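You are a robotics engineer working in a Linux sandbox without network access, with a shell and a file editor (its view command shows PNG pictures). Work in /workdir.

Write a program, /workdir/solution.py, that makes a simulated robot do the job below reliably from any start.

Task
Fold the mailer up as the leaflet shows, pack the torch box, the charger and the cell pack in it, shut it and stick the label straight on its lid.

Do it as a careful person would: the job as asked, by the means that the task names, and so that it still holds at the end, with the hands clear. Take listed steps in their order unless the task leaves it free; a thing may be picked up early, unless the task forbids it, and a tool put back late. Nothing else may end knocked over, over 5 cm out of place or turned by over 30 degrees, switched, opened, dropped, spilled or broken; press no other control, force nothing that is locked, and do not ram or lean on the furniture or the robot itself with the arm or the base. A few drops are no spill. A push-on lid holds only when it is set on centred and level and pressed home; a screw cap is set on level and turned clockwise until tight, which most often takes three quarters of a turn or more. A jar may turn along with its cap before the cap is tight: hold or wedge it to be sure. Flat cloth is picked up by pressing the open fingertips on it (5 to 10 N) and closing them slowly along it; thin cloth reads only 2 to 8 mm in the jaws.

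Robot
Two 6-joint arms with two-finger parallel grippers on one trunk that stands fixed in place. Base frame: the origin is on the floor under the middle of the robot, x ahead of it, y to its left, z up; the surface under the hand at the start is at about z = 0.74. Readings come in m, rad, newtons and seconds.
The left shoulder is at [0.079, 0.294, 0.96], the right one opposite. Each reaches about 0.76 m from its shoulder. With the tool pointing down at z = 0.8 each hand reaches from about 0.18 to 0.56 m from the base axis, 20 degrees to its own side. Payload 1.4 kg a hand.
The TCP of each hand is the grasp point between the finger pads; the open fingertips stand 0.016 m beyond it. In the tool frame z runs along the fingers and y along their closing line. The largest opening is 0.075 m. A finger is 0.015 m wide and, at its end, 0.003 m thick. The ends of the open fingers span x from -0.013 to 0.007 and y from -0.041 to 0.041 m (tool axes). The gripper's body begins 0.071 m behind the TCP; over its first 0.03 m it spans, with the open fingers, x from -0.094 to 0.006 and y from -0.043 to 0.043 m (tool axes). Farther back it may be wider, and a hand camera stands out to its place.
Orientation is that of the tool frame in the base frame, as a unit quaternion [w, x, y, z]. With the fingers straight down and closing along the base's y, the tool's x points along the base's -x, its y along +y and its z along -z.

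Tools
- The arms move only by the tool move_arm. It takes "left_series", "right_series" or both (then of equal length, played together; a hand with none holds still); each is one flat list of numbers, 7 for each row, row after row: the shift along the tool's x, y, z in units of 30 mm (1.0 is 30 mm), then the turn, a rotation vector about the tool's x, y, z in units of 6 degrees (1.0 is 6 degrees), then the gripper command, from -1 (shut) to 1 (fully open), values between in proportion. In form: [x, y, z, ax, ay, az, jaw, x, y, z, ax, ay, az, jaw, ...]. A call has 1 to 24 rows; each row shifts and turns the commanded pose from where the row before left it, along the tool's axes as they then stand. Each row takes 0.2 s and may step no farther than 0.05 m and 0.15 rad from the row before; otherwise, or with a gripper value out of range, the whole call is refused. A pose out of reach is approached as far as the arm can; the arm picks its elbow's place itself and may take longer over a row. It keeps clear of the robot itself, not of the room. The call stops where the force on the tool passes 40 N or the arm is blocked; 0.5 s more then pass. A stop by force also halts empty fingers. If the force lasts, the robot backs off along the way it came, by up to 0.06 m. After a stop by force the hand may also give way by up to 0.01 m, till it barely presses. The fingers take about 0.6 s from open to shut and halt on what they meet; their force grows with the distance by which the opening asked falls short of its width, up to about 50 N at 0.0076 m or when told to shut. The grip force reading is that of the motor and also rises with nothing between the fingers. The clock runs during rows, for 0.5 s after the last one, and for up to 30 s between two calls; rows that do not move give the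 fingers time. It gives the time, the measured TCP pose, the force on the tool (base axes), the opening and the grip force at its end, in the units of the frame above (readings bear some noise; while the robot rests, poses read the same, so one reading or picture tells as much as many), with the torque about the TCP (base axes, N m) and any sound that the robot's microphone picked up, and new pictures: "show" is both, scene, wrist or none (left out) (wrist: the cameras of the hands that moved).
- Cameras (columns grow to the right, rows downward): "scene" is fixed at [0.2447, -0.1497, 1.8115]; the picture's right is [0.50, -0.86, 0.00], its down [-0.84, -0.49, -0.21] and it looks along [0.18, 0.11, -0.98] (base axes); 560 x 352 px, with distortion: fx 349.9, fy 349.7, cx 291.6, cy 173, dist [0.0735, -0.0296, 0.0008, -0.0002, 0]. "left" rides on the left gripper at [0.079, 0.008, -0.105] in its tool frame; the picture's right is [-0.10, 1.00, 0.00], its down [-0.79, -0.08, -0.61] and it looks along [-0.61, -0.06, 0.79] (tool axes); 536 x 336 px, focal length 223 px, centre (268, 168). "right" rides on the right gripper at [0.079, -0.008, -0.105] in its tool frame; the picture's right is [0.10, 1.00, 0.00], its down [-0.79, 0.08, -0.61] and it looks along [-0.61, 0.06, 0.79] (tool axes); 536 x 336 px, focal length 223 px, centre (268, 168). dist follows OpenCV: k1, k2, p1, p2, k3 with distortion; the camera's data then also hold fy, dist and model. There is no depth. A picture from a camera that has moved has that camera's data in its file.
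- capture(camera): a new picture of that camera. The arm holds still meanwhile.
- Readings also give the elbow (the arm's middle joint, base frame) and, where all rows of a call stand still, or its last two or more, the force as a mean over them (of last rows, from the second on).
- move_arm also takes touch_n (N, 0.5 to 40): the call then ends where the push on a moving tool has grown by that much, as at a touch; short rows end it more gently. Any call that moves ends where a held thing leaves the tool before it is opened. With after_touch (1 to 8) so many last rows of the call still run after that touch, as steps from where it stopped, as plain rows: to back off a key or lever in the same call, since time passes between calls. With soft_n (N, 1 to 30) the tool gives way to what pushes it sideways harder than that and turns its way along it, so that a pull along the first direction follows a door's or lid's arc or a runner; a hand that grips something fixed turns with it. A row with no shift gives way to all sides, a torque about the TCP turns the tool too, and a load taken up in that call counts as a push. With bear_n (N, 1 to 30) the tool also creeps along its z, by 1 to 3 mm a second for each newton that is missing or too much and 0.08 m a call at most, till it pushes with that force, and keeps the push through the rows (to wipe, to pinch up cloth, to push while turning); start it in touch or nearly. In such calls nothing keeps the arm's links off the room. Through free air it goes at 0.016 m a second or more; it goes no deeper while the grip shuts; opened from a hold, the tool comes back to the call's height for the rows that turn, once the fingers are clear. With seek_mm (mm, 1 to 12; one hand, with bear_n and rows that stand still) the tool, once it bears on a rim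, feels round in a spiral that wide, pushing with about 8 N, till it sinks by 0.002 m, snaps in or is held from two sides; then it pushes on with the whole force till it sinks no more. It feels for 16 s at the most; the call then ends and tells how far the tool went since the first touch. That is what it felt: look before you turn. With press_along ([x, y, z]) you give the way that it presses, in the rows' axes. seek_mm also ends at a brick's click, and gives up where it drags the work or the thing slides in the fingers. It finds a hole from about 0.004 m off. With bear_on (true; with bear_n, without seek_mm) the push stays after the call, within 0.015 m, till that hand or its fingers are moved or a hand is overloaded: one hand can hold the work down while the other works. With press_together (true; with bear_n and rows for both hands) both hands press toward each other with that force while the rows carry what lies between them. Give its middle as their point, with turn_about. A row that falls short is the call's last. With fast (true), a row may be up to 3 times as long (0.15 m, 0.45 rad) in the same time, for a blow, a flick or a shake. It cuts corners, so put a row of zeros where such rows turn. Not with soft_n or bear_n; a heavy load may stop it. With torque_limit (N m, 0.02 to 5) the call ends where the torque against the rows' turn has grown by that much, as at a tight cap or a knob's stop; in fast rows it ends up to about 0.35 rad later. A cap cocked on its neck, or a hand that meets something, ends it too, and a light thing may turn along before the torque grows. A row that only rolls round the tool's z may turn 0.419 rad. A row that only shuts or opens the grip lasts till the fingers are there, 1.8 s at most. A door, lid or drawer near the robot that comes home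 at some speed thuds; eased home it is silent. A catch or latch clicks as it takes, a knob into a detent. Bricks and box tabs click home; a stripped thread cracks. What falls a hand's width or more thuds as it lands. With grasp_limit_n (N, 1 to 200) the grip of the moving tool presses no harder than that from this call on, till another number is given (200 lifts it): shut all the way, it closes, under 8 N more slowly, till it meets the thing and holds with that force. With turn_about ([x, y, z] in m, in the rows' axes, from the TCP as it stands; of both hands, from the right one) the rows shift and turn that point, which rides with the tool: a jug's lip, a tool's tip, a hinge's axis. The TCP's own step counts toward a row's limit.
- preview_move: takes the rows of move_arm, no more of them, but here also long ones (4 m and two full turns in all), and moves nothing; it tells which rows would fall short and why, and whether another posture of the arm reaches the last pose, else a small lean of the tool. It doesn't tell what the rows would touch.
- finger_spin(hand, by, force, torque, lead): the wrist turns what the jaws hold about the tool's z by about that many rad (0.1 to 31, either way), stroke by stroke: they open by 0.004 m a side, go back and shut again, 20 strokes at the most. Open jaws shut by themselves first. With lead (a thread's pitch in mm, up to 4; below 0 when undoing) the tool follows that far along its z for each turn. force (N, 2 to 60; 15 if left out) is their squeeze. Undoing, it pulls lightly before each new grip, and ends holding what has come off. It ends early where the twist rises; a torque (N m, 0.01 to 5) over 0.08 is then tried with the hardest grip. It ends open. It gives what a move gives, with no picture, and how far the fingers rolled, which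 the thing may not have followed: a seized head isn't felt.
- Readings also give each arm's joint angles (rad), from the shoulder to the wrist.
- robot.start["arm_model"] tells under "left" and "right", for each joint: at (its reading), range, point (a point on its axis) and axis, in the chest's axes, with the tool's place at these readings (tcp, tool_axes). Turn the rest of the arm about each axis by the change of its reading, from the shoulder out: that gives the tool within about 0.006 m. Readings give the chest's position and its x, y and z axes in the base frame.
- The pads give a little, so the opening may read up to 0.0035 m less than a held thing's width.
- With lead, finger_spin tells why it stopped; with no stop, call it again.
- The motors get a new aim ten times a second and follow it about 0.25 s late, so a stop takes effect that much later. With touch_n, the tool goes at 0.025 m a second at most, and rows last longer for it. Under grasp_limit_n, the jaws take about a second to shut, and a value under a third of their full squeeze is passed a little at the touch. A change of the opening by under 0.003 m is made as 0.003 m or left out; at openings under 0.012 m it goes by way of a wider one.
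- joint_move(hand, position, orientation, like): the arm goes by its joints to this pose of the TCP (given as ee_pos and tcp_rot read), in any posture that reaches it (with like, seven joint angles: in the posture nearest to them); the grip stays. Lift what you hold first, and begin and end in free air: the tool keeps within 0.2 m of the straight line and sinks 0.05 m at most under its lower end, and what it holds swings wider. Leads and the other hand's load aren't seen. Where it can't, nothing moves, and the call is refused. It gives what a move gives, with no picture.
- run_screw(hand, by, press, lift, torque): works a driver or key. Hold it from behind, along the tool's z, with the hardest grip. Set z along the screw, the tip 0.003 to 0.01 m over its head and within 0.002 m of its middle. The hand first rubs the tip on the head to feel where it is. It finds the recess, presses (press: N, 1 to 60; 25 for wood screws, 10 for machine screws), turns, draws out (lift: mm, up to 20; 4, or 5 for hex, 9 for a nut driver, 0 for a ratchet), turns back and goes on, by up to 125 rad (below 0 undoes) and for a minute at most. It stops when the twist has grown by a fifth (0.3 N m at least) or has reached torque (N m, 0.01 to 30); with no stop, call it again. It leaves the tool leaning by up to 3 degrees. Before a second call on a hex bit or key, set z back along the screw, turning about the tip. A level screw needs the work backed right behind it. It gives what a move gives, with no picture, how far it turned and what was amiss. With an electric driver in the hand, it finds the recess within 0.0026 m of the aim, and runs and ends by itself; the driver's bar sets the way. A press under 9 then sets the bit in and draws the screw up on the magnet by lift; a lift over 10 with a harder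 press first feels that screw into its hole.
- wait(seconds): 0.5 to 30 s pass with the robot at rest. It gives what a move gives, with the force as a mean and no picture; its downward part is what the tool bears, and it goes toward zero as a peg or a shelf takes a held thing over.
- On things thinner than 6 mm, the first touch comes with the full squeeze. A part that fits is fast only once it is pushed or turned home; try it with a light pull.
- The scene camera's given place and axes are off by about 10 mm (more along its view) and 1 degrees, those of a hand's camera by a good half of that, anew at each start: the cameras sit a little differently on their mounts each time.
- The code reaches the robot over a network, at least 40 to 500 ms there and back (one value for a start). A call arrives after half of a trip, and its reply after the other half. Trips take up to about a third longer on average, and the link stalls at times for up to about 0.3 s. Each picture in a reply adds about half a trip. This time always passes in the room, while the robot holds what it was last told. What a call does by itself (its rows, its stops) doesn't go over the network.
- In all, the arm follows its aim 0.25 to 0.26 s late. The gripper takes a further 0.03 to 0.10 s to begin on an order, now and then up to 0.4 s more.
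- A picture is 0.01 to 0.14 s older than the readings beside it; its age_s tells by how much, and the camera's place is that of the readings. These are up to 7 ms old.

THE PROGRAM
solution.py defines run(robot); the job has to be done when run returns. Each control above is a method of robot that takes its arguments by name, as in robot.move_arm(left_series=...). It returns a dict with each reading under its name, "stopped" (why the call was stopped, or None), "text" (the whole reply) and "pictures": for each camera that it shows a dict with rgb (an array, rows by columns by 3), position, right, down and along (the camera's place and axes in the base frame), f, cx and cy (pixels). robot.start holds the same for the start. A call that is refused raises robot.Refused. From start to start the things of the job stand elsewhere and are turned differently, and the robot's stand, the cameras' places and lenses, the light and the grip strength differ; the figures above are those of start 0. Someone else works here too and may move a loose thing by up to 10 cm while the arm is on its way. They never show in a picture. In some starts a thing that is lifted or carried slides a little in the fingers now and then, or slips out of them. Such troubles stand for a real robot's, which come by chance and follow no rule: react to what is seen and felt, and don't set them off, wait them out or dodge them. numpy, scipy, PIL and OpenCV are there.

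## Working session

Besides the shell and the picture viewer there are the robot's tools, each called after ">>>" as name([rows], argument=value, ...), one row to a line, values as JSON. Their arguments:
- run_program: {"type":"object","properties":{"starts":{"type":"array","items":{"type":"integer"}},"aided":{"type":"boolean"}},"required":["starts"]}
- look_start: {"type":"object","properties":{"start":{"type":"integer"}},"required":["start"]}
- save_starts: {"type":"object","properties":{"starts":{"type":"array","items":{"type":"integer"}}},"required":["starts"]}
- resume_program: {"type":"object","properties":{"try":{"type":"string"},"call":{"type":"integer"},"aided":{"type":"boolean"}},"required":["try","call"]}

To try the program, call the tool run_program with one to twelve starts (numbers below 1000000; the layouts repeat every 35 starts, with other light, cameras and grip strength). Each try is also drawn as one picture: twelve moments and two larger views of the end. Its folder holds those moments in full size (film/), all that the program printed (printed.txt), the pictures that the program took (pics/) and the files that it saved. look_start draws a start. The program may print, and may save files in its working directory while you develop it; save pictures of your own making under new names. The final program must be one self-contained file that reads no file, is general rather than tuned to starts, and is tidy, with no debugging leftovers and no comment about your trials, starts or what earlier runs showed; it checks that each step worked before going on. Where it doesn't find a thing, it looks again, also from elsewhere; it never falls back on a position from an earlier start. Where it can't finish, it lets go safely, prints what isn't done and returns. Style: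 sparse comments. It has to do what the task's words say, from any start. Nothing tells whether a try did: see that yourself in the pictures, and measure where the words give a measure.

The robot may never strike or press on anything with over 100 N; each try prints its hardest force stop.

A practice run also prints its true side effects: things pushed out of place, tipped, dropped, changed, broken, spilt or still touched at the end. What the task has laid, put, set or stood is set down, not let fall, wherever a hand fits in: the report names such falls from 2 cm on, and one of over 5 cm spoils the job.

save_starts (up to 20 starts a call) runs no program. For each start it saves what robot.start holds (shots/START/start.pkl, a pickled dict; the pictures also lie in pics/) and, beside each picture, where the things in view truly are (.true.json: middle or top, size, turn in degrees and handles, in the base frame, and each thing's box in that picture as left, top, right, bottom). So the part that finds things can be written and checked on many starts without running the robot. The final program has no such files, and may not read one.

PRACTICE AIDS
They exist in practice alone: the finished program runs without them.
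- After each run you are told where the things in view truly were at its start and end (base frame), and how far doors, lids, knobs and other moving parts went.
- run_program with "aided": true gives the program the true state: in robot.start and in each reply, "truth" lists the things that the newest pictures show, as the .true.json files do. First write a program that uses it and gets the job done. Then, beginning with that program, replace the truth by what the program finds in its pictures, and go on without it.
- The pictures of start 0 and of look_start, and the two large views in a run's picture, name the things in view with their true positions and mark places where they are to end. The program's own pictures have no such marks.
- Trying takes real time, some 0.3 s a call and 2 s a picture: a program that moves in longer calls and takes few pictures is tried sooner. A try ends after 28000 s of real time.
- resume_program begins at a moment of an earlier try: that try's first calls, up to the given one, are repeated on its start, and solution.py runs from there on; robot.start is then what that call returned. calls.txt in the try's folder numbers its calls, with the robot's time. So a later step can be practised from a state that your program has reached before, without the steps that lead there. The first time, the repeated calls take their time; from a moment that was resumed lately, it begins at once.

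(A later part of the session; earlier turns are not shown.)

```bash
cd /workdir; ls; cat final.py; cat b.sh; wc -l lib.py card.py see.py world.py eyes.py hands.py sites.py job.py job2.py
```

```text
b.sh
cal1.py
cal2.py
calibs.py
cam.py
card.py
clr.py
crop.py
dev.py
devh.py
dk.py
dry.py
dry2.py
dry3.py
eo.py
eo2.py
eo3.py
eyes.py
fe.py
final.py
geo.py
hands.py
hs.sh
job.py
job2.py
layouts.pkl
lg.sh
lib.py
lidp.py
lk.py
ll.sh
m1.py
m10.py
m11.py
m2.py
m3.py
m4.py
m5.py
m6.py
m7.py
m8.py
m9.py
mh.py
mh2.py
mk.sh
mont.py
ms.py
old
opt1.py
opt2.py
opt3.py
outl.py
pb.py
pe.py
pf.py
pf2.py
pf3.py
pics
poses.pkl
pr.sh
probe.py
px.py
rec.py
res.py
resume.py
runs
see.py
shots
sites.py
solution.py
start0
stats.py
t1.py
t2.py
t3.py
t4.py
t5.py
ti.py
tp.py
tp2.py
tp3.py
v
world.py
xl.py
# builds the self-contained program: python final.py [out]
import sys,ast,re
out=[]
for f in 'lib card see world eyes hands sites job job2'.split():
    for l in open(f+'.py').read().splitlines():
        if l.endswith('#d'): continue
        if l.endswith('#D'): l=l[4:-2].rstrip()
        out.append(l)
s=re.sub(r'\n{4,}','\n\n\n','\n'.join(out))+'\n'
ast.parse(s); open(sys.argv[1] if len(sys.argv)>1 else 'solution.py','w').write(s); print(len(out),'lines')
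#!/bin/bash
# b.sh main.py : builds the dev solution, with cached calibrations
python - <<'P'
import glob,pickle,base64,zlib
C={}
for f in sorted(glob.glob('runs/*/calib.pkl')):
    try: k,v=pickle.load(open(f,'rb')); C[k]=v
    except Exception: pass
open('calibs.py','w').write('\nCALIBS = pickle.loads(zlib.decompress(base64.b64decode(%r)))\n'%base64.b64encode(zlib.compress(pickle.dumps(C))))
P
./mk.sh lib.py card.py see.py world.py eyes.py hands.py sites.py job.py job2.py devh.py calibs.py "$@"
   296 lib.py
    69 card.py
   303 see.py
    98 world.py
   259 eyes.py
   209 hands.py
   215 sites.py
   471 job.py
   426 job2.py
  2346 total
```

```bash
cd /workdir; cat job2.py
```

```text
    def fetch(self):
        """Brings the open box back to where it is packed and shut."""
        self.until('take hold of the box', lambda: self.holder == L, lambda: self.hold_front(L))
        self.carry('packing')
        self.let_go(L, 0.034)
        for hand in HANDS:
            self.stand_off(hand)
        self.look()

    def in_box(self, T, height):
        return (np.abs(apply(inv(self.M), T[:3, 3])) < [0.08, 0.05, height]).all()

    def lower_in(self, hand, T, shove):
        """Lowers the held item to T (the hand's pose in the mailer's frame) and slides it in from the right by `shove`."""
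        above = lambda: frame(self.M[:3, 0] * shove + EZ * 0.08) @ self.M @ T
        self.approach(**{hand: lambda: (above(), 0)})
        self.settle(hand, above())
        self.go(hand, raised(self.cmd[hand], -0.068), step=0.015)
        if shove:
            self.go(hand, frame(-self.M[:3, 0] * shove) @ self.cmd[hand], step=0.008)
        self.go(hand, raised(self.cmd[hand], -0.015), step=0.005, rest=1)
        self.say('put', hand)  #d
        if not self.in_box(self.pose(hand), 0.055):
            self.go(hand, raised(self.pose(hand), 0.03), step=0.015)

    def pack(self, name, u, shove):
        """Sets an item on the mailer's floor at u; one that has slipped and fallen in is taken again, if the fingers fit."""
        if spread(self.M, self.sites['packing']) > 0.045:
            self.fetch()
        P = self.find(name)
        margin, hand, G = self.best_grasp(name, [P], grasps((35, 30, 40)))
        inside = self.in_box(P, 0.01)
        if inside:
            self.fallen.append(name)
            room = card_gap(body(hand, raised(P @ G, 0.004), span(name, G) + 0.028), self.M, self.angle).min()
            self.say('inside', name, hand, margin, room)  #d
            if min(margin, room) < -0.007 or self.fallen.count(name) > 2:
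                self.packed.append(name)
                return
        elif margin < 0.002:
            self.park(name, card_balls(self.M, self.angle) + [0, 0, 0, 0.03])
            _, hand, G = self.best_grasp(name, [self.things[name]], grasps((35, 30, 40)))
        held = self.pick(hand, name, G, inside)
        if held is None:
            return
        place = flat(u, 0.005, np.pi * (G[1, 0] > 0), 0.003)
        try:
            self.lift(hand, 0.08 if inside else 0.035)
            self.until(f'get the {name} into the box', lambda: self.in_box(self.pose(hand), 0.055), lambda: self.lower_in(hand, place @ held, shove))
            self.release(hand, name, self.M @ place, 0.085)
            self.record('packed', CAMERAS, name=name)  #d
            self.say('at', self.true_place(name))  #d
            self.packed.append(name)
        except Slipped:
            self.lose(hand, name)
        self.stand_off(hand)

    def riding(self, panel, G, **angles):
        """The pose G, given for the upright lid, carried along with `panel`."""
        return self.M @ fold({**self.angle, **angles})[panel] @ inv(fold({'B': 90})[panel]) @ inv(self.M) @ G

    def grip_edge(self, hand, panel, G, jaw):
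        """Takes a panel of the standing lid from above, with fingers that never lean toward the robot."""
        def pose(rise=0):
            T = self.riding(panel, G)
            back = max(0.03 - T[:3, 2] @ self.M[:3, 1], 0)
            return about(apply(T, TIP), self.M[:3, 0] * back) @ T @ frame(-EZ * rise)
        self.travel(hand, pose(0.055), jaw)
        self.look(**{name: (self.angle[name], 6) for name in ('lid', panel)})
        self.go(hand, [pose(0.05), pose()], step=0.02)
        self.go(hand, (pose(), 0), rest=6, grasp_limit_n=32)
        self.say('grip', hand)  #d
        if not self.holds(hand, 0.003, 0.002):
            self.let_go(hand, jaw, 0.055)
            self.look(**{name: (self.angle[name], 12) for name in ('lid', panel)})
            return False
        return True

    def bend_wing(self, hand):
        """Gives a wing a first bend, by its top edge."""
        name, G = 'w' + hand[0].upper(), lambda: self.at(hand, -124, 61.5, 146, (0, 30, 0))
        pose = lambda wing, rise=0: self.riding(name, G(), B=90, lid=0, **{name: wing}) @ frame(-EZ * rise)
        if self.grip_edge(hand, name, G(), 0.05):
            self.go(hand, [pose(w) for w in (35, 50, 70, 85, 102, 80, 55) if self.reach(hand, pose(w)) > 0.003], step=0.012)
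            self.say('bent', hand)  #d
            self.go(hand, [(pose(*a), 0.025) for a in ((55,), (54,), (53,), (52, 0.06))], step=0.02)
            self.follow()
            self.look(lid=(0, 6), **{name: (47, 10)})
            self.say('wing')  #d

    def pinch_wing(self, hand):
        """Sweeps a wing in from the side and pinches it against the lid, so that it stays square to it."""
        def pose(wing, r, behind, force=0, jaw=None):
            jaw = r * np.sin(rad(wing)) + behind + 3 if jaw is None else jaw
            p = self.on_panel('lid', -92 - r * np.cos(rad(wing)), 195, -behind)
            return self.at(hand, *p, (0, 57, self.angle['B'] + self.angle['lid'] - 90), max(jaw, 6) / 2, (force, 0, 0)), jaw / 1000

        def sweep(*way, **options):
            brace = [self.bracing(level, EX * SIDE[hand] * 0.6 * a[3]) for a in way]
            self.insist(**{hand: [pose(*a) for a in way], self.holder: brace}, **options)
            self.say(way[-1][0], hand)  #d
        level = self.cmd[self.holder]
        self.travel(hand, *pose(14, 62, 10))
        sweep((25, 38, 10, 0), (50, 36, 10, 1), (70, 38, 9, 3), step=0.008)
        sweep((90, 42, 8, 4), (115, 44, 5, 4), step=0.008)
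        sweep((135, 44, 2, 3), step=0.008)
        sweep((150, 40, 0, 2), (165, 37, 0, 1), (175, 36, 0, 0, 0), step=0.002, rest=4, grasp_limit_n=30)
        self.insist(**{hand: [pose(*a) for a in ((160, 38, 2), (135, 44, 6), (100, 42, 9), (70, 45, 10), (35, 66, 12))]}, step=0.008)
        self.follow()
        self.look(lid=(self.angle['lid'], 6), **{'w' + hand[0].upper(): (88, 8)})
        self.say('wing')  #d

    def backstop(self, u=-45, v=68, z=35):
        return self.at(R, u, v, z, (90, 4 + (v - 68) / 2, -38))

    def back_up(self):
        """Sets a finger behind the back wall."""
        if not self.backed:
            self.travel(R, self.backstop(-75, 90, 45), 0)
            self.go(R, [self.backstop(v=78), self.backstop()], step=0.015)
            self.backed = True

    def back_off(self):
        if self.backed:
            self.go(R, [self.backstop(v=82), self.backstop(-90, 90, 70)], step=0.02)
            self.backed = False

    def bend_tuck(self):
        """Bends the tuck flap forward by its edge, and the lid back under it."""
        G = lambda: self.at(L, -10, 61.5, 214, (0, 47, 0))
        grasp = lambda turn, lid, rise=0: self.riding('tuck', G(), B=90, lid=lid, tuck=turn - lid) @ frame(-EZ * rise)
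        if not self.grip_edge(L, 'tuck', G(), 0.06):
            return
        level, way = self.cmd[R], [(40, -13, 2), (55, -20, 3), (68, -26, 3.5), (77, -30, 3.5), (85, -32, 3.5)]
        way = [(self.pushing(L, grasp(*a), self.M[:3, 1] * force), force) for *a, force in way if self.reach(L, grasp(*a)) > 0.004]
        self.insist(left=[T for T, _ in way], right=[self.bracing(level, EY * 0.6 * force) for _, force in way], step=0.012)
        self.say('turned', len(way), L)  #d
        self.insist(left=[grasp(66, -15), grasp(62, 2)], right=level, step=0.012)
        self.go(L, [(grasp(62, 2), 0.03)] * 2 + [grasp(60, 2, 0.055)], step=0.02)
        self.follow()
        self.look(lid=(0, 8), tuck=(58, 10))
        self.mark('tuck')  #d

    def astride(self, lid, depth, jaw, behind=0, tilt=0, force=0, along=0):
        """The left hand over the lid's edge; its rear finger lies `depth` mm down the lid."""
        p = self.on_panel('lid', 6, 244 - depth, -behind, B=90, lid=lid)
        return self.at(L, *p, (0, 59, lid - tilt), max(jaw, 6) / 2, (0, along * 0.3, -force - along)), jaw / 1000

    def vee(self, lid, force):
        return self.astride(lid, 45, 50, 0, 28, force)

    def take_lid(self):
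        """Folds the tuck flap over until flap and lid lie between the fingers; true if they do."""
        _, v, z = self.on_panel('tuck', 0, 282, 0, tuck=min(self.angle['tuck'], 70))
        front = lambda v, z: self.at(L, 8, v, z, (8, 60, -24), -29)
        self.travel(L, front(v, z + 28), 0.058)
        self.go(L, [front(v, z + 8), front(min(v - 3, 14), 192)], step=0.008)
        self.say('landed', L)  #d
        self.go(L, self.astride(17, 17, 56, 0, 40, 1), step=0.008, rest=1)
        self.say('behind', L)  #d
        for way in ([(25, 54, 37, 2.5), (33, 52, 33, 4)], [(40, 50, 30, 4.5)]):
            self.insist(left=[self.astride(16, depth, jaw, 0, tilt, along=force) for depth, jaw, tilt, force in way], step=0.006)
            self.say(way[-1][0], L)  #d
        for force in (3, 4.5, 6, 7.5):
            self.insist(left=self.vee(14, force), step=0.005, rest=1)
            _, ahead, high = apply(inv(self.M) @ self.pose(L), TIP) - apply(inv(self.M) @ self.vee(14, 0)[0], TIP)
            self.say('vee', ahead, high, L)  #d
            if high < 0.006:
                break
        return abs(ahead) < 0.02 and high < 0.014

    def shut_lid(self):
        """Holds lid and tuck flap between the fingers, and brings them down into the box."""
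        self.let_go(R, 0.026)
        self.back_up()
        self.say('backed', R)  #d
        if not self.take_lid():
            self.insist(left=[self.vee(12, 0), self.astride(10, 30, 70, 10, 22), self.astride(6, -70, 70, 15, 10)], step=0.015)
            self.look(shift=12, lid=(8, 8), tuck=(60, 15))
            return
        for way in ([(20, 3), (28, 4), (40, 4)], [(54, 4), (68, 5)]):
            self.insist(left=[self.vee(*a) for a in way], step=0.01)
            self.say('lowered', way[-1][0], L)  #d
        for jaw, tilt in ((52, 39), (54, 50), (60, 60), (72, 66)):
            self.insist(left=self.astride(71, 48, jaw, 0, tilt, 6), step=0.006)
        self.say('tilted', L)  #d
        self.press_lid()

    def press_lid(self, force=16):
        self.go(L, [self.astride(90, 48, 72, 0, 85, f) for f in (6, force)], step=0.008, rest=3)
        self.say('pressed', L)  #d
        self.go(L, [self.astride(90, 48, 72, 10, 85), self.astride(90, 48, 72, 70, 85)], step=0.015)
        self.look(lid=(88, 8), tuck=(92, 3), wL=(90, 2), wR=(90, 2))
        self.say('shut')  #d

    def lid_step(self):
        if self.angle['lid'] > 60:
            self.travel(L, *self.astride(self.angle['lid'], 48, 72, 30, self.angle['lid'] - 5))
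            return self.press_lid(22)
        hand = R if self.angle['wR'] < 80 else L
        wing = self.angle['w' + hand[0].upper()]
        self.back_off()
        self.steady(OTHER[hand], -27, 40, 47)
        self.carry('packing')
        if wing < 32:
            self.bend_wing(hand)
        elif wing < 80:
            self.pinch_wing(hand)
        elif self.angle['tuck'] < 48:
            self.bend_tuck()
        else:
            self.shut_lid()

    def seat_wall(self, hand):
        """Presses a side wall's top down once more, since holding the box by it has drawn it up a little."""
        turns = [(back, 0, side) for back in (0, 25) for side in (0, 15, -15, 30, -30)]
        turn = max(turns, key=lambda turn: min(0.02, *(self.reach(hand, self.at(hand, -98, 0, z, turn)) for z in (20, 110))))
        at = lambda z, force=0: self.at(hand, -98, 0, z, turn, 0, (0, 0, -force))
        self.approach(**{hand: lambda: (at(100), 0)})
        self.go(hand, at(76), step=0.012)
        self.settle(hand, at(76), 1)
        off = self.cmd[hand] @ inv(at(76))
        self.go(hand, [off @ at(65, force) for force in (0, 8, 18)], step=0.008, rest=3)
        self.say('seat', turn, hand)  #d
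        self.go(hand, [off @ at(65), at(100)], step=0.015)
        self.stand_off(hand)

    def label_grip(self, P, style, bend, pitch, jaw=0, back=0):
        """The pose whose lower finger lies under a near corner of a label at P, turned up by `bend`."""
        corner, lean = style
        b, p, turn = rad(bend), rad(pitch), ori(90 - 90 * corner, lean, corner * (90 - pitch))
        tip = vec(30 * corner, -16 - 31.7 * np.cos(b), 31.7 * np.sin(b)) + (16 - back) * vec(0, np.cos(p), -np.sin(p))
        return P @ frame((tip + jaw / 2 * vec(0, np.sin(p), np.cos(p))) / 1000 - turn @ TIP, turn), jaw / 1000

    def label_place(self, style):
        return self.M @ frame([0.004 * (style[0] < 0), -0.002, 0.0645])

    def laying(self, style, slope, rise=0, back=0):
        """The held label slopes down to its far edge, which lies on the lid."""
        P = self.label_place(style)
        tilt = about(apply(P, [0, 0.0475, 0]), -P[:3, 0] * rad(slope))
        return raised(tilt @ self.label_grip(P, style, 22 - slope, 22 - slope, 0, back)[0], rise / 1000)

    def label_ways(self):
        """For each style of grip: the margin with which it takes the label, its pitch, and how far it can turn the label up."""
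        P = self.things['feeder'] @ LABEL_ON_FEEDER

        def ease(style, pitch, top):
            way = [(-14, pitch, 45, 70), (-14, pitch, 45), (pitch, pitch, 0), (top, top, 0), (top, top, 0, 50)]
            poses = [self.label_grip(P, style, *a)[0] for a in way]
            margin = min(0.03, *(self.reach(R, T) for T in poses + [frame(P[:3, :3] @ [0, 0.016, 0.02]) @ poses[3]]))
            return margin - 1e-4 * (abs(style[1] - 10) + abs(pitch - 35) + 4 * (88 - top) + 10 * style[0] + 10)
        styles = [(corner, lean) for corner in (-1, 1) for lean in range(-20, 35, 10)]
        return {s: max((ease(s, p, t), p, t) for p in (25, 35, 45, 55, 65, 72) for t in (88, 80, 72)) for s in styles}

    def label_margins(self, ways):
        """A function that tells each style's margin for a place of the box."""
        poses = {s: [inv(self.M) @ self.laying(s, *a) for a in ((22, 40), (2, 6, 30))] for s in sorted(ways, key=ways.get)[-7:]}
        return lambda M: {s: min(ways[s][0], *(self.reach(R, M @ T) for T in some)) + 0.1 * ways[s][0] for s, some in poses.items()}

    def peel(self, P):
        """Draws the gripped edge up and back over the label, rocking it, until the label gives; true if it does."""
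        def pose(ahead, up, roll):
            offers = [frame(P[:3, :3] @ [0, a, up]) @ about(apply(T, TIP), P[:3, 1] * rad(r)) @ T
                      for a in (ahead, ahead / 2, 0, -0.01) for r in (roll, 0)]
            return max(offers, key=lambda U: min(self.reach(R, U), 0.008))
        T = self.cmd[R]
        for ahead, up in ((0.012, 0.014), (0.022, 0.02), (0.022, 0.029), (0.02, 0.038), (0.016, 0.048)):
            rock = [pose(0, 0.005, 0), pose(ahead / 2, up / 2, 8), pose(ahead, up, -8)] if up < 0.025 else []
            self.insist(right=rock + [pose(ahead, up, 0)], step=0.004, turn=0.06, rest=2)
            risen = (apply(self.pose(R), TIP) - apply(T, TIP))[2]
            self.say('peel', up, risen, apply(inv(P @ LABEL_ON_FEEDER) @ self.pose(R), TIP) * 1000, self.force(R), self.label_state())  #d
            if up > 0.015 and risen > min(up - 0.007, 0.026):
                self.insist(right=[pose(0.012, 0.045, 0), pose(0, 0.07, 0), pose(0, 0.1, 0)], step=0.006)
                return True
        self.insist(right=[T, (T, 0.02), T, T @ frame(-EZ * 0.05)], step=0.006)
        return False

    def take_label(self, style, pitch, top):
        """Takes the label's free edge between the fingers and peels it off the feeder; true if it came."""
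        feeder = self.things['feeder']
        at = lambda *a: self.label_grip(feeder @ LABEL_ON_FEEDER, style, *a)
        jaw = min(18 + 16 * np.tan(rad(pitch)) + 12 / np.cos(rad(pitch)), 75)
        if not self.hover(R, 'feeder', at(-14, pitch, jaw)[0], jaw / 1000) or norm((self.things['feeder'] - feeder)[:2, 3]) > 0.025:
            return False
        if abs(heading(inv(feeder) @ self.things['feeder'])) < 0.05:
            feeder = blend(feeder, self.things['feeder'], 0.5)
        self.things['feeder'] = feeder
        self.go(R, at(-14, pitch, jaw, 30), step=0.015)
        self.settle(R, at(-14, pitch, jaw, 30)[0])
        off = self.cmd[R] @ inv(at(-14, pitch, jaw, 30)[0])
        shifted = lambda *way: [(off @ T, w) for T, w in (at(*a) for a in way)]
        self.go(R, shifted((-14, pitch, jaw)), step=0.01, rest=1)
        label = feeder @ LABEL_ON_FEEDER  #d
        self.say('under', apply(inv(label) @ self.pose(R), TIP) * 1000, apply(inv(label) @ at(-14, pitch, jaw)[0], TIP) * 1000, self.label_state())  #d
        self.go(R, shifted(*[(b, pitch, jaw) for b in np.linspace(0, pitch, 4)]), step=0.005, rest=1)
        self.go(R, shifted(*[(pitch, pitch, w) for w in np.linspace(jaw, 0, 7)]), step=0.005, rest=3, grasp_limit_n=200)
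        self.go(R, shifted(*[(p, p) for p in np.linspace(pitch, top, 5)]), step=0.005, rest=1)
        self.say('gripped', *[apply(inv(label) @ U, TIP) * 1000 for U in (self.pose(R), self.cmd[R], at(top, top)[0])], self.label_state())  #d
        return self.peel(feeder)

    def see_label(self, P):
        """The shift and turn, from P, of the label that the scene picture shows over the lid; None if it shows none."""
        shot, step = self.shot('scene'), 0.0015
        px = shot.project(apply(P, np.dstack([*np.mgrid[-55:56, -55:56] * step, np.zeros((111, 111))])))
        table = np.median(self.plan_view(shot, shot.light)[self.bare])
        white = np.clip(5 * (shot.light / table - 1.05), 0, 1) * np.clip(2 - 8 * np.abs(shot.hue), 0, 1) * (1 - shot.hidden)
        votes, offers = shot.sample(white - np.clip(6 * shot.hue - 0.8, 0, 1) * (1 - shot.hidden), px, 0), []
        for yaw in rad(np.arange(-24, 25)):
            mask = np.zeros((89, 89), np.uint8)
            square = (SHAPE['label'][[0, 1, 3, 2]] @ rot(EZ * yaw).T)[:, 1::-1] / step + 44
            cv2.fillConvexPoly(mask, np.int32(16 * square), 255, cv2.LINE_AA, 4)
            _, score, _, (j, i) = cv2.minMaxLoc(cv2.matchTemplate(votes, np.float32(mask), cv2.TM_CCORR))
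            offers.append((score / mask.sum(), (i - 11) * step, (j - 11) * step, yaw))
        score, *place = max(offers)
        self.record('label', CAMERAS, P=P)  #d
        self.say('seen', score, flat(*place), self.label_state())  #d
        return flat(*place, 0) if score > 0.25 else None

    def lay_label(self, style):
        """Lays the label on from its far edge, pins it with the other hand, lets go and presses it down all over."""
        def press(u, v, z, force=0):
            u, v, _ = apply(inv(self.M) @ self.label_place(style), [u / 1000, v / 1000, 0]) * 1000
            return self.at(L, u, v, z, (90, 5, -28), 0, (0, 0, -force))
        flat_grip = self.label_grip(np.eye(4), style, 0, 0)[0]
        self.load[R] = placed(inv(flat_grip), vec(*[[u, v, 0, 0.008] for u in (-0.045, 0, 0.045) for v in (-0.045, 0, 0.045)]))
        self.approach(left=lambda: (self.at(L, -140, -40, 200, (0, 30, 0)), 0), right=lambda: (self.laying(style, 22, 40), 0))
        self.settle(R, self.laying(style, 22, 40))
        off, P = self.cmd[R] @ inv(self.laying(style, 22, 40)), self.label_place(style)
        slip = self.see_label(self.pose(R) @ inv(flat_grip) @ about(-EY * 0.03, -EX * SAG))
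        self.load[R] = NOTHING
        if slip is None and self.spot('feeder', ['scene'], 0.14) is not None:
            return
        if slip is not None and (norm(slip[:2, 3]) > 0.005 or abs(heading(slip)) > 0.05):
            off = off @ P @ inv(slip) @ inv(P)
        self.go(R, off @ self.laying(style, 22, 15), step=0.01)
        self.go(R, [off @ self.laying(style, a) for a in (22, 15, 8, 2)], step=0.004, rest=2)
        self.say(self.label_state())  #d
        self.travel(L, press(-25, 28, 100))
        self.go(L, [press(-25, 28, 75), press(-25, 28, 64), press(-25, 28, 64, 10)], step=0.008, rest=2)
        self.go(R, (off @ self.laying(style, 2, 6), 0.014), rest=3)
        self.go(R, [off @ self.laying(style, 2, *a) for a in ((3, 31), (45, 33))], step=0.006)
        self.go(L, [press(-25, 28, 64), press(-25, 28, 80)], step=0.01)
        self.stand_off(R)
        self.say(self.label_state())  #d
        for u, v in ((0, 32), (32, 32), (32, 0), (0, 0), (-32, 0), (-32, -32), (0, -32), (32, -32)):
            self.go(L, [press(u, v, 80), press(u, v, 64), press(u, v, 64, 10), press(u, v, 64, 10), press(u, v, 64), press(u, v, 80)], step=0.012)
        self.stand_off(L)
        self.look()
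        self.stuck_at = self.see_label(self.label_place(style))

    def label_step(self):
        self.stand_off(R)
        self.find('feeder')
        self.look()
        ways = self.label_ways()
        margins = self.label_margins(ways)
        ease = lambda M: max(margins(M).values())
        if ease(self.M) < 0.006 or self.M[0, 3] < 0.37:
            goal = self.site('labelling', ease)[0]
            if spread(goal, self.M) > 0.015:
                self.nudge(goal)
        style = max(margins(self.M), key=margins(self.M).get)
        self.say('label', style, *ways[style][1:], ease(self.M))  #d
        if self.take_label(style, *ways[style][1:]):
            self.lay_label(style)

    def prepare(self):
        self.survey()
        self.mark('survey')  #d
        margins = self.label_margins(self.label_ways())
        self.plan(lambda M: max(margins(M).values()))
        self.mark('parked')  #d

    def fill(self):
        self.fetch()
        self.packed, self.fallen = [], []
        for name, u, shove in (('torch box', -0.036, 0), ('charger', -0.01, 0.025), ('cell pack', 0.037, 0)):
            self.until('pack the ' + name, lambda: name in self.packed, lambda: self.pack(name, u, shove), 6)
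            self.drill('retake', name, u, shove)  #d
        self.mark('packed')  #d

    def shut(self):
        self.until('shut the lid', lambda: self.angle['lid'] > 84, self.lid_step, 14)
        self.back_off()
        self.stand_off(R)
        for hand in HANDS:
            self.seat_wall(hand)
        self.mark('shut')  #d

    def stick(self):
        self.drill('nudge')  #d
        self.until('stick the label on', lambda: self.stuck_at is not None, self.label_step, 5)
        self.mark('label')  #d
        if abs(heading(self.stuck_at)) > rad(10):
            raise Stuck('the label sticks askew')

    def clear_off(self):
        """Sets down what is carried, lets go of the mailer and takes the hands away."""
        for hand in HANDS:
            try:
                if self.girth[hand]:
                    self.set_down(hand, *self.taken)
                self.load[hand] = NOTHING
                if spread(self.pose(hand), aside(hand)) > 0.03:
                    self.let_go(hand, max(self.width(hand), 0.03))
                    self.stand_off(hand)
            except (Stuck, Slipped, self.robot.Refused):
                print(f'The {hand} hand may not be clear.')


def run(robot):
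    job = Job(robot)
    job.robot = Spy(robot)  #d
    steps = [('find the things', job.prepare), ('fold up the mailer', job.erect), ('pack the three items', job.fill),
             ('shut the lid', job.shut), ('stick the label straight on', job.stick)]
    for k, (_, step) in enumerate(steps):
        try:
            step()
        except Done: return print('budget')  #d
        except Exception as trouble:
            print(traceback.format_exc(limit=-3), file=LOG)  #d
            print(f'Stopped: {trouble}. Not done:', '; '.join(what for what, _ in steps[k:]))
            break
    job.clear_off()
```

```bash
cd /workdir; mkdir -p old/v15 && cp lib.py card.py see.py world.py eyes.py hands.py sites.py job.py job2.py old/v15/; python final.py; python -m pyflakes solution.py 2>/dev/null | head; grep -n "open(\|pickle\|truth\|#d\|self.say\|self.record\|self.mark" solution.py | head; python -c "import solution; print('ok')"; mkdir -p old/final120; cp solution.py old/final120/
```

```text
2238 lines
ok
```

>>> run_program(starts=[35,37,40,43,46,49,52,56,60,66,69,127])

```text
start 35: the program ran to its end; ended at 1106 s after 540 calls; force stops 0; side effects: none; picture: runs/120_start35/film.png
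truly, at the start (base frame, m): mailer middle [0.419, 0.027, 0.741], turned -66.0 degrees; torch box middle [0.417, 0.414, 0.753], turned -135.0 degrees; mailer inside top [0.423, 0.028, 0.743], turned -66.0 degrees; charger middle [0.429, 0.304, 0.751], turned -2.0 degrees; cell pack middle [0.34, -0.338, 0.752], turned -29.0 degrees; label middle [0.506, -0.351, 0.815], turned -66.0 degrees; mailer right front ear middle [0.384, -0.122, 0.741], turned to -0.0 degrees (shut 90.0, open 0.0); mailer front wall middle [0.334, -0.01, 0.741], turned to 0.0 degrees (shut 90.0, open 0.0); mailer right outer wall middle [0.471, -0.092, 0.741], turned to 0.0 degrees (shut 90.0, open 0.0); mailer right wall top middle [0.485, -0.124, 0.741], turned to 0.0 degrees (shut 90.0, open 0.0); mailer left inner wall middle [0.339, 0.209, 0.741], turned to 0.0 degrees (shut 90.0, open 0.0); mailer left wall top middle [0.353, 0.178, 0.741], turned to 0.0 degrees (shut 90.0, open 0.0); mailer left front ear middle [0.286, 0.102, 0.741], turned to -0.0 degrees (shut 90.0, open 0.0); mailer left outer wall middle [0.367, 0.146, 0.741], turned to 0.0 degrees (shut 90.0, open 0.0); mailer right inner wall middle [0.499, -0.156, 0.741], turned to 0.0 degrees (shut 90.0, open 0.0); mailer left back ear middle [0.454, 0.176, 0.741], turned to 0.0 degrees (shut 90.0, open 0.0)
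truly, at the end (base frame, m): label middle [0.425, 0.005, 0.804], turned -91.0 degrees; label feeder middle [0.538, -0.337, 0.777], turned -66.0 degrees; mailer left wall top middle [0.423, 0.103, 0.805], turned to 87.6 degrees (shut 90.0, open 0.0); mailer left outer wall middle [0.423, 0.107, 0.773], turned to 89.6 degrees (shut 90.0, open 0.0); black lead middle [0.374, 0.595, 0.743]; mailer left inner wall middle [0.423, 0.099, 0.774], turned to 91.7 degrees (shut 90.0, open 0.0); mailer left lid wing middle [0.423, 0.093, 0.779], turned to 94.6 degrees (shut 90.0, open 0.0); mailer right wall top middle [0.416, -0.087, 0.805], turned to 87.8 degrees (shut 90.0, open 0.0); black plug middle [0.486, 0.567, 0.746], turned -90.0 degrees; mailer right outer wall middle [0.416, -0.09, 0.773], turned to 89.6 degrees (shut 90.0, open 0.0); mailer right inner wall middle [0.416, -0.083, 0.774], turned to 91.6 degrees (shut 90.0, open 0.0); mailer right lid wing middle [0.416, -0.077, 0.779], turned to 95.0 degrees (shut 90.0, open 0.0); black plug middle [0.486, 0.623, 0.746], turned -90.0 degrees; mailer front wall middle [0.357, 0.01, 0.773], turned to 89.2 degrees (shut 90.0, open 0.0); mailer lid middle [0.42, 0.008, 0.802], turned to 91.1 degrees (shut 90.0, open 0.0); green plug middle [0.486, 0.682, 0.746], turned -90.0 degrees
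truly, parts that move: mailer right front ear turns from 90 (shut) to 0 (open) degrees: -0 at the start, -0 to 170.9 on the way, 89.5 at the end; mailer front wall turns from 90 (shut) to 0 (open) degrees: 0 at the start, -0.1 to 123.6 on the way, 89.2 at the end; mailer right outer wall turns from 90 (shut) to 0 (open) degrees: 0 at the start, -0.1 to 90.4 on the way, 89.6 at the end; mailer right wall top turns from 90 (shut) to 0 (open) degrees: 0 at the start, 0 to 99.5 on the way, 87.8 at the end; mailer left inner wall turns from 90 (shut) to 0 (open) degrees: 0 at the start, 0 to 105.1 on the way, 91.7 at the end; mailer left wall top turns from 90 (shut) to 0 (open) degrees: 0 at the start, 0 to 99.5 on the way, 87.6 at the end; mailer left front ear turns from 90 (shut) to 0 (open) degrees: -0 at the start, -0 to 172 on the way, 89.5 at the end; mailer left outer wall turns from 90 (shut) to 0 (open) degrees: 0 at the start, 0 to 90.4 on the way, 89.6 at the end

start 37: the program ran to its end; ended at 1369 s after 680 calls; force stops 0; side effects: none; picture: runs/120_start37/film.png
truly, at the start (base frame, m): mailer middle [0.336, 0.163, 0.741], turned -119.0 degrees; torch box middle [0.293, 0.424, 0.753], turned 32.0 degrees; mailer inside top [0.339, 0.161, 0.743], turned -119.0 degrees; charger middle [0.584, 0.303, 0.751], turned -155.0 degrees; cell pack middle [0.312, -0.197, 0.752], turned -94.0 degrees; label middle [0.456, -0.188, 0.815], turned -117.0 degrees; mailer right inner wall middle [0.239, -0.012, 0.741], turned to 0.0 degrees (shut 90.0, open 0.0); mailer left front ear middle [0.315, 0.314, 0.741], turned to -0.0 degrees (shut 90.0, open 0.0); mailer right wall top middle [0.256, 0.018, 0.741], turned to 0.0 degrees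 (shut 90.0, open 0.0); mailer right outer wall middle [0.273, 0.049, 0.741], turned to 0.0 degrees (shut 90.0, open 0.0); mailer left outer wall middle [0.399, 0.276, 0.741], turned to 0.0 degrees (shut 90.0, open 0.0); mailer right back ear middle [0.357, 0.011, 0.741], turned to 0.0 degrees (shut 90.0, open 0.0); mailer front wall middle [0.255, 0.208, 0.741], turned to 0.0 degrees (shut 90.0, open 0.0); mailer left wall top middle [0.416, 0.307, 0.741], turned to 0.0 degrees (shut 90.0, open 0.0); mailer left inner wall middle [0.432, 0.337, 0.741], turned to 0.0 degrees (shut 90.0, open 0.0); mailer right front ear middle [0.196, 0.1, 0.741], turned to -0.0 degrees (shut 90.0, open 0.0)
truly, at the end (base frame, m): label middle [0.416, 0.062, 0.804], turned -87.0 degrees; mailer left wall top middle [0.409, 0.157, 0.805], turned to 89.1 degrees (shut 90.0, open 0.0); mailer left outer wall middle [0.408, 0.161, 0.773], turned to 89.6 degrees (shut 90.0, open 0.0); label feeder middle [0.488, -0.204, 0.777], turned -117.0 degrees; mailer left inner wall middle [0.409, 0.154, 0.774], turned to 90.3 degrees (shut 90.0, open 0.0); mailer left lid wing middle [0.409, 0.148, 0.779], turned to 93.9 degrees (shut 90.0, open 0.0); mailer lid middle [0.412, 0.062, 0.802], turned to 91.0 degrees (shut 90.0, open 0.0); mailer front wall middle [0.35, 0.06, 0.773], turned to 89.2 degrees (shut 90.0, open 0.0); mailer right wall top middle [0.416, -0.033, 0.805], turned to 88.1 degrees (shut 90.0, open 0.0); mailer right outer wall middle [0.416, -0.036, 0.773], turned to 89.6 degrees (shut 90.0, open 0.0); mailer back wall middle [0.473, 0.065, 0.773], turned to 91.2 degrees (shut 90.0, open 0.0); mailer right inner wall middle [0.415, -0.029, 0.774], turned to 91.3 degrees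 (shut 90.0, open 0.0); mailer right lid wing middle [0.415, -0.023, 0.779], turned to 95.0 degrees (shut 90.0, open 0.0); black plug middle [0.436, 0.667, 0.746], turned -90.0 degrees; black lead middle [0.324, 0.695, 0.743]; black plug middle [0.436, 0.723, 0.746], turned -90.0 degrees
truly, parts that move: mailer right inner wall turns from 90 (shut) to 0 (open) degrees: 0 at the start, 0 to 109.7 on the way, 91.3 at the end; mailer left front ear turns from 90 (shut) to 0 (open) degrees: -0 at the start, -0 to 172 on the way, 89.5 at the end; mailer right wall top turns from 90 (shut) to 0 (open) degrees: 0 at the start, 0 to 99.3 on the way, 88.1 at the end; mailer right outer wall turns from 90 (shut) to 0 (open) degrees: 0 at the start, 0 to 90.4 on the way, 89.6 at the end; mailer left outer wall turns from 90 (shut) to 0 (open) degrees: 0 at the start, 0 to 90.4 on the way, 89.6 at the end; mailer right back ear turns from 90 (shut) to 0 (open) degrees: 0 at the start, -1.2 to 172 on the way, 89.6 at the end; mailer front wall turns from 90 (shut) to 0 (open) degrees: 0 at the start, 0 to 114.2 on the way, 89.2 at the end; mailer left wall top turns from 90 (shut) to 0 (open) degrees: 0 at the start, 0 to 90.3 on the way, 89.1 at the end

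start 40: the program ran to its end; ended at 1139 s after 586 calls; force stops 0; side effects: none; picture: runs/120_start40/film.png
truly, at the start (base frame, m): mailer middle [0.38, 0.109, 0.741], turned -73.0 degrees; torch box middle [0.342, 0.415, 0.753], turned -30.0 degrees; mailer inside top [0.384, 0.111, 0.743], turned -73.0 degrees; charger middle [0.345, 0.532, 0.751], turned 94.0 degrees; cell pack middle [0.269, -0.132, 0.752], turned -117.0 degrees; label middle [0.538, -0.218, 0.815], turned -92.0 degrees; mailer left inner wall middle [0.321, 0.299, 0.741], turned to 0.0 degrees (shut 90.0, open 0.0); mailer left wall top middle [0.331, 0.267, 0.741], turned to 0.0 degrees (shut 90.0, open 0.0); mailer right front ear middle [0.329, -0.035, 0.741], turned to -0.0 degrees (shut 90.0, open 0.0); mailer left outer wall middle [0.341, 0.233, 0.741], turned to 0.0 degrees (shut 90.0, open 0.0); mailer left front ear middle [0.256, 0.199, 0.741], turned to -0.0 degrees (shut 90.0, open 0.0); mailer front wall middle [0.292, 0.082, 0.741], turned to 0.0 degrees (shut 90.0, open 0.0); mailer left back ear middle [0.431, 0.254, 0.741], turned to 0.0 degrees (shut 90.0, open 0.0); mailer right outer wall middle [0.419, -0.015, 0.741], turned to 0.0 degrees (shut 90.0, open 0.0); mailer right wall top middle [0.43, -0.048, 0.741], turned to 0.0 degrees (shut 90.0, open 0.0); mailer right inner wall middle [0.44, -0.081, 0.741], turned to 0.0 degrees (shut 90.0, open 0.0)
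truly, at the end (base frame, m): label middle [0.419, 0.021, 0.804], turned -89.0 degrees; mailer left wall top middle [0.416, 0.122, 0.805], turned to 87.8 degrees (shut 90.0, open 0.0); mailer left outer wall middle [0.416, 0.125, 0.773], turned to 89.6 degrees (shut 90.0, open 0.0); mailer left inner wall middle [0.416, 0.118, 0.774], turned to 91.5 degrees (shut 90.0, open 0.0); mailer left lid wing middle [0.416, 0.112, 0.779], turned to 93.8 degrees (shut 90.0, open 0.0); mailer right wall top middle [0.412, -0.069, 0.805], turned to 87.6 degrees (shut 90.0, open 0.0); label feeder middle [0.574, -0.219, 0.777], turned -92.0 degrees; mailer right outer wall middle [0.412, -0.072, 0.773], turned to 89.6 degrees (shut 90.0, open 0.0); mailer right inner wall middle [0.412, -0.065, 0.774], turned to 91.8 degrees (shut 90.0, open 0.0); mailer right lid wing middle [0.413, -0.059, 0.779], turned to 94.5 degrees (shut 90.0, open 0.0); mailer front wall middle [0.352, 0.028, 0.773], turned to 89.2 degrees (shut 90.0, open 0.0); mailer lid middle [0.414, 0.027, 0.802], turned to 91.0 degrees (shut 90.0, open 0.0); black plug middle [0.436, 0.667, 0.746], turned -90.0 degrees; black lead middle [0.324, 0.695, 0.743]; mailer back wall middle [0.475, 0.025, 0.773], turned to 91.2 degrees (shut 90.0, open 0.0); black plug middle [0.436, 0.723, 0.746], turned -90.0 degrees
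truly, parts that move: mailer left inner wall turns from 90 (shut) to 0 (open) degrees: 0 at the start, 0 to 109.7 on the way, 91.5 at the end; mailer left wall top turns from 90 (shut) to 0 (open) degrees: 0 at the start, 0 to 99.1 on the way, 87.8 at the end; mailer right front ear turns from 90 (shut) to 0 (open) degrees: -0 at the start, -0 to 171.6 on the way, 89.5 at the end; mailer left outer wall turns from 90 (shut) to 0 (open) degrees: 0 at the start, 0 to 90.4 on the way, 89.6 at the end; mailer left front ear turns from 90 (shut) to 0 (open) degrees: -0 at the start, -0 to 172 on the way, 89.5 at the end; mailer front wall turns from 90 (shut) to 0 (open) degrees: 0 at the start, 0 to 124.4 on the way, 89.2 at the end; mailer left back ear turns from 90 (shut) to 0 (open) degrees: 0 at the start, -2 to 172 on the way, 89.6 at the end; mailer right outer wall turns from 90 (shut) to 0 (open) degrees: 0 at the start, 0 to 90.4 on the way, 89.6 at the end

start 43: the program ran to its end; ended at 1541 s after 653 calls; force stops 0; side effects: none; picture: runs/120_start43/film.png
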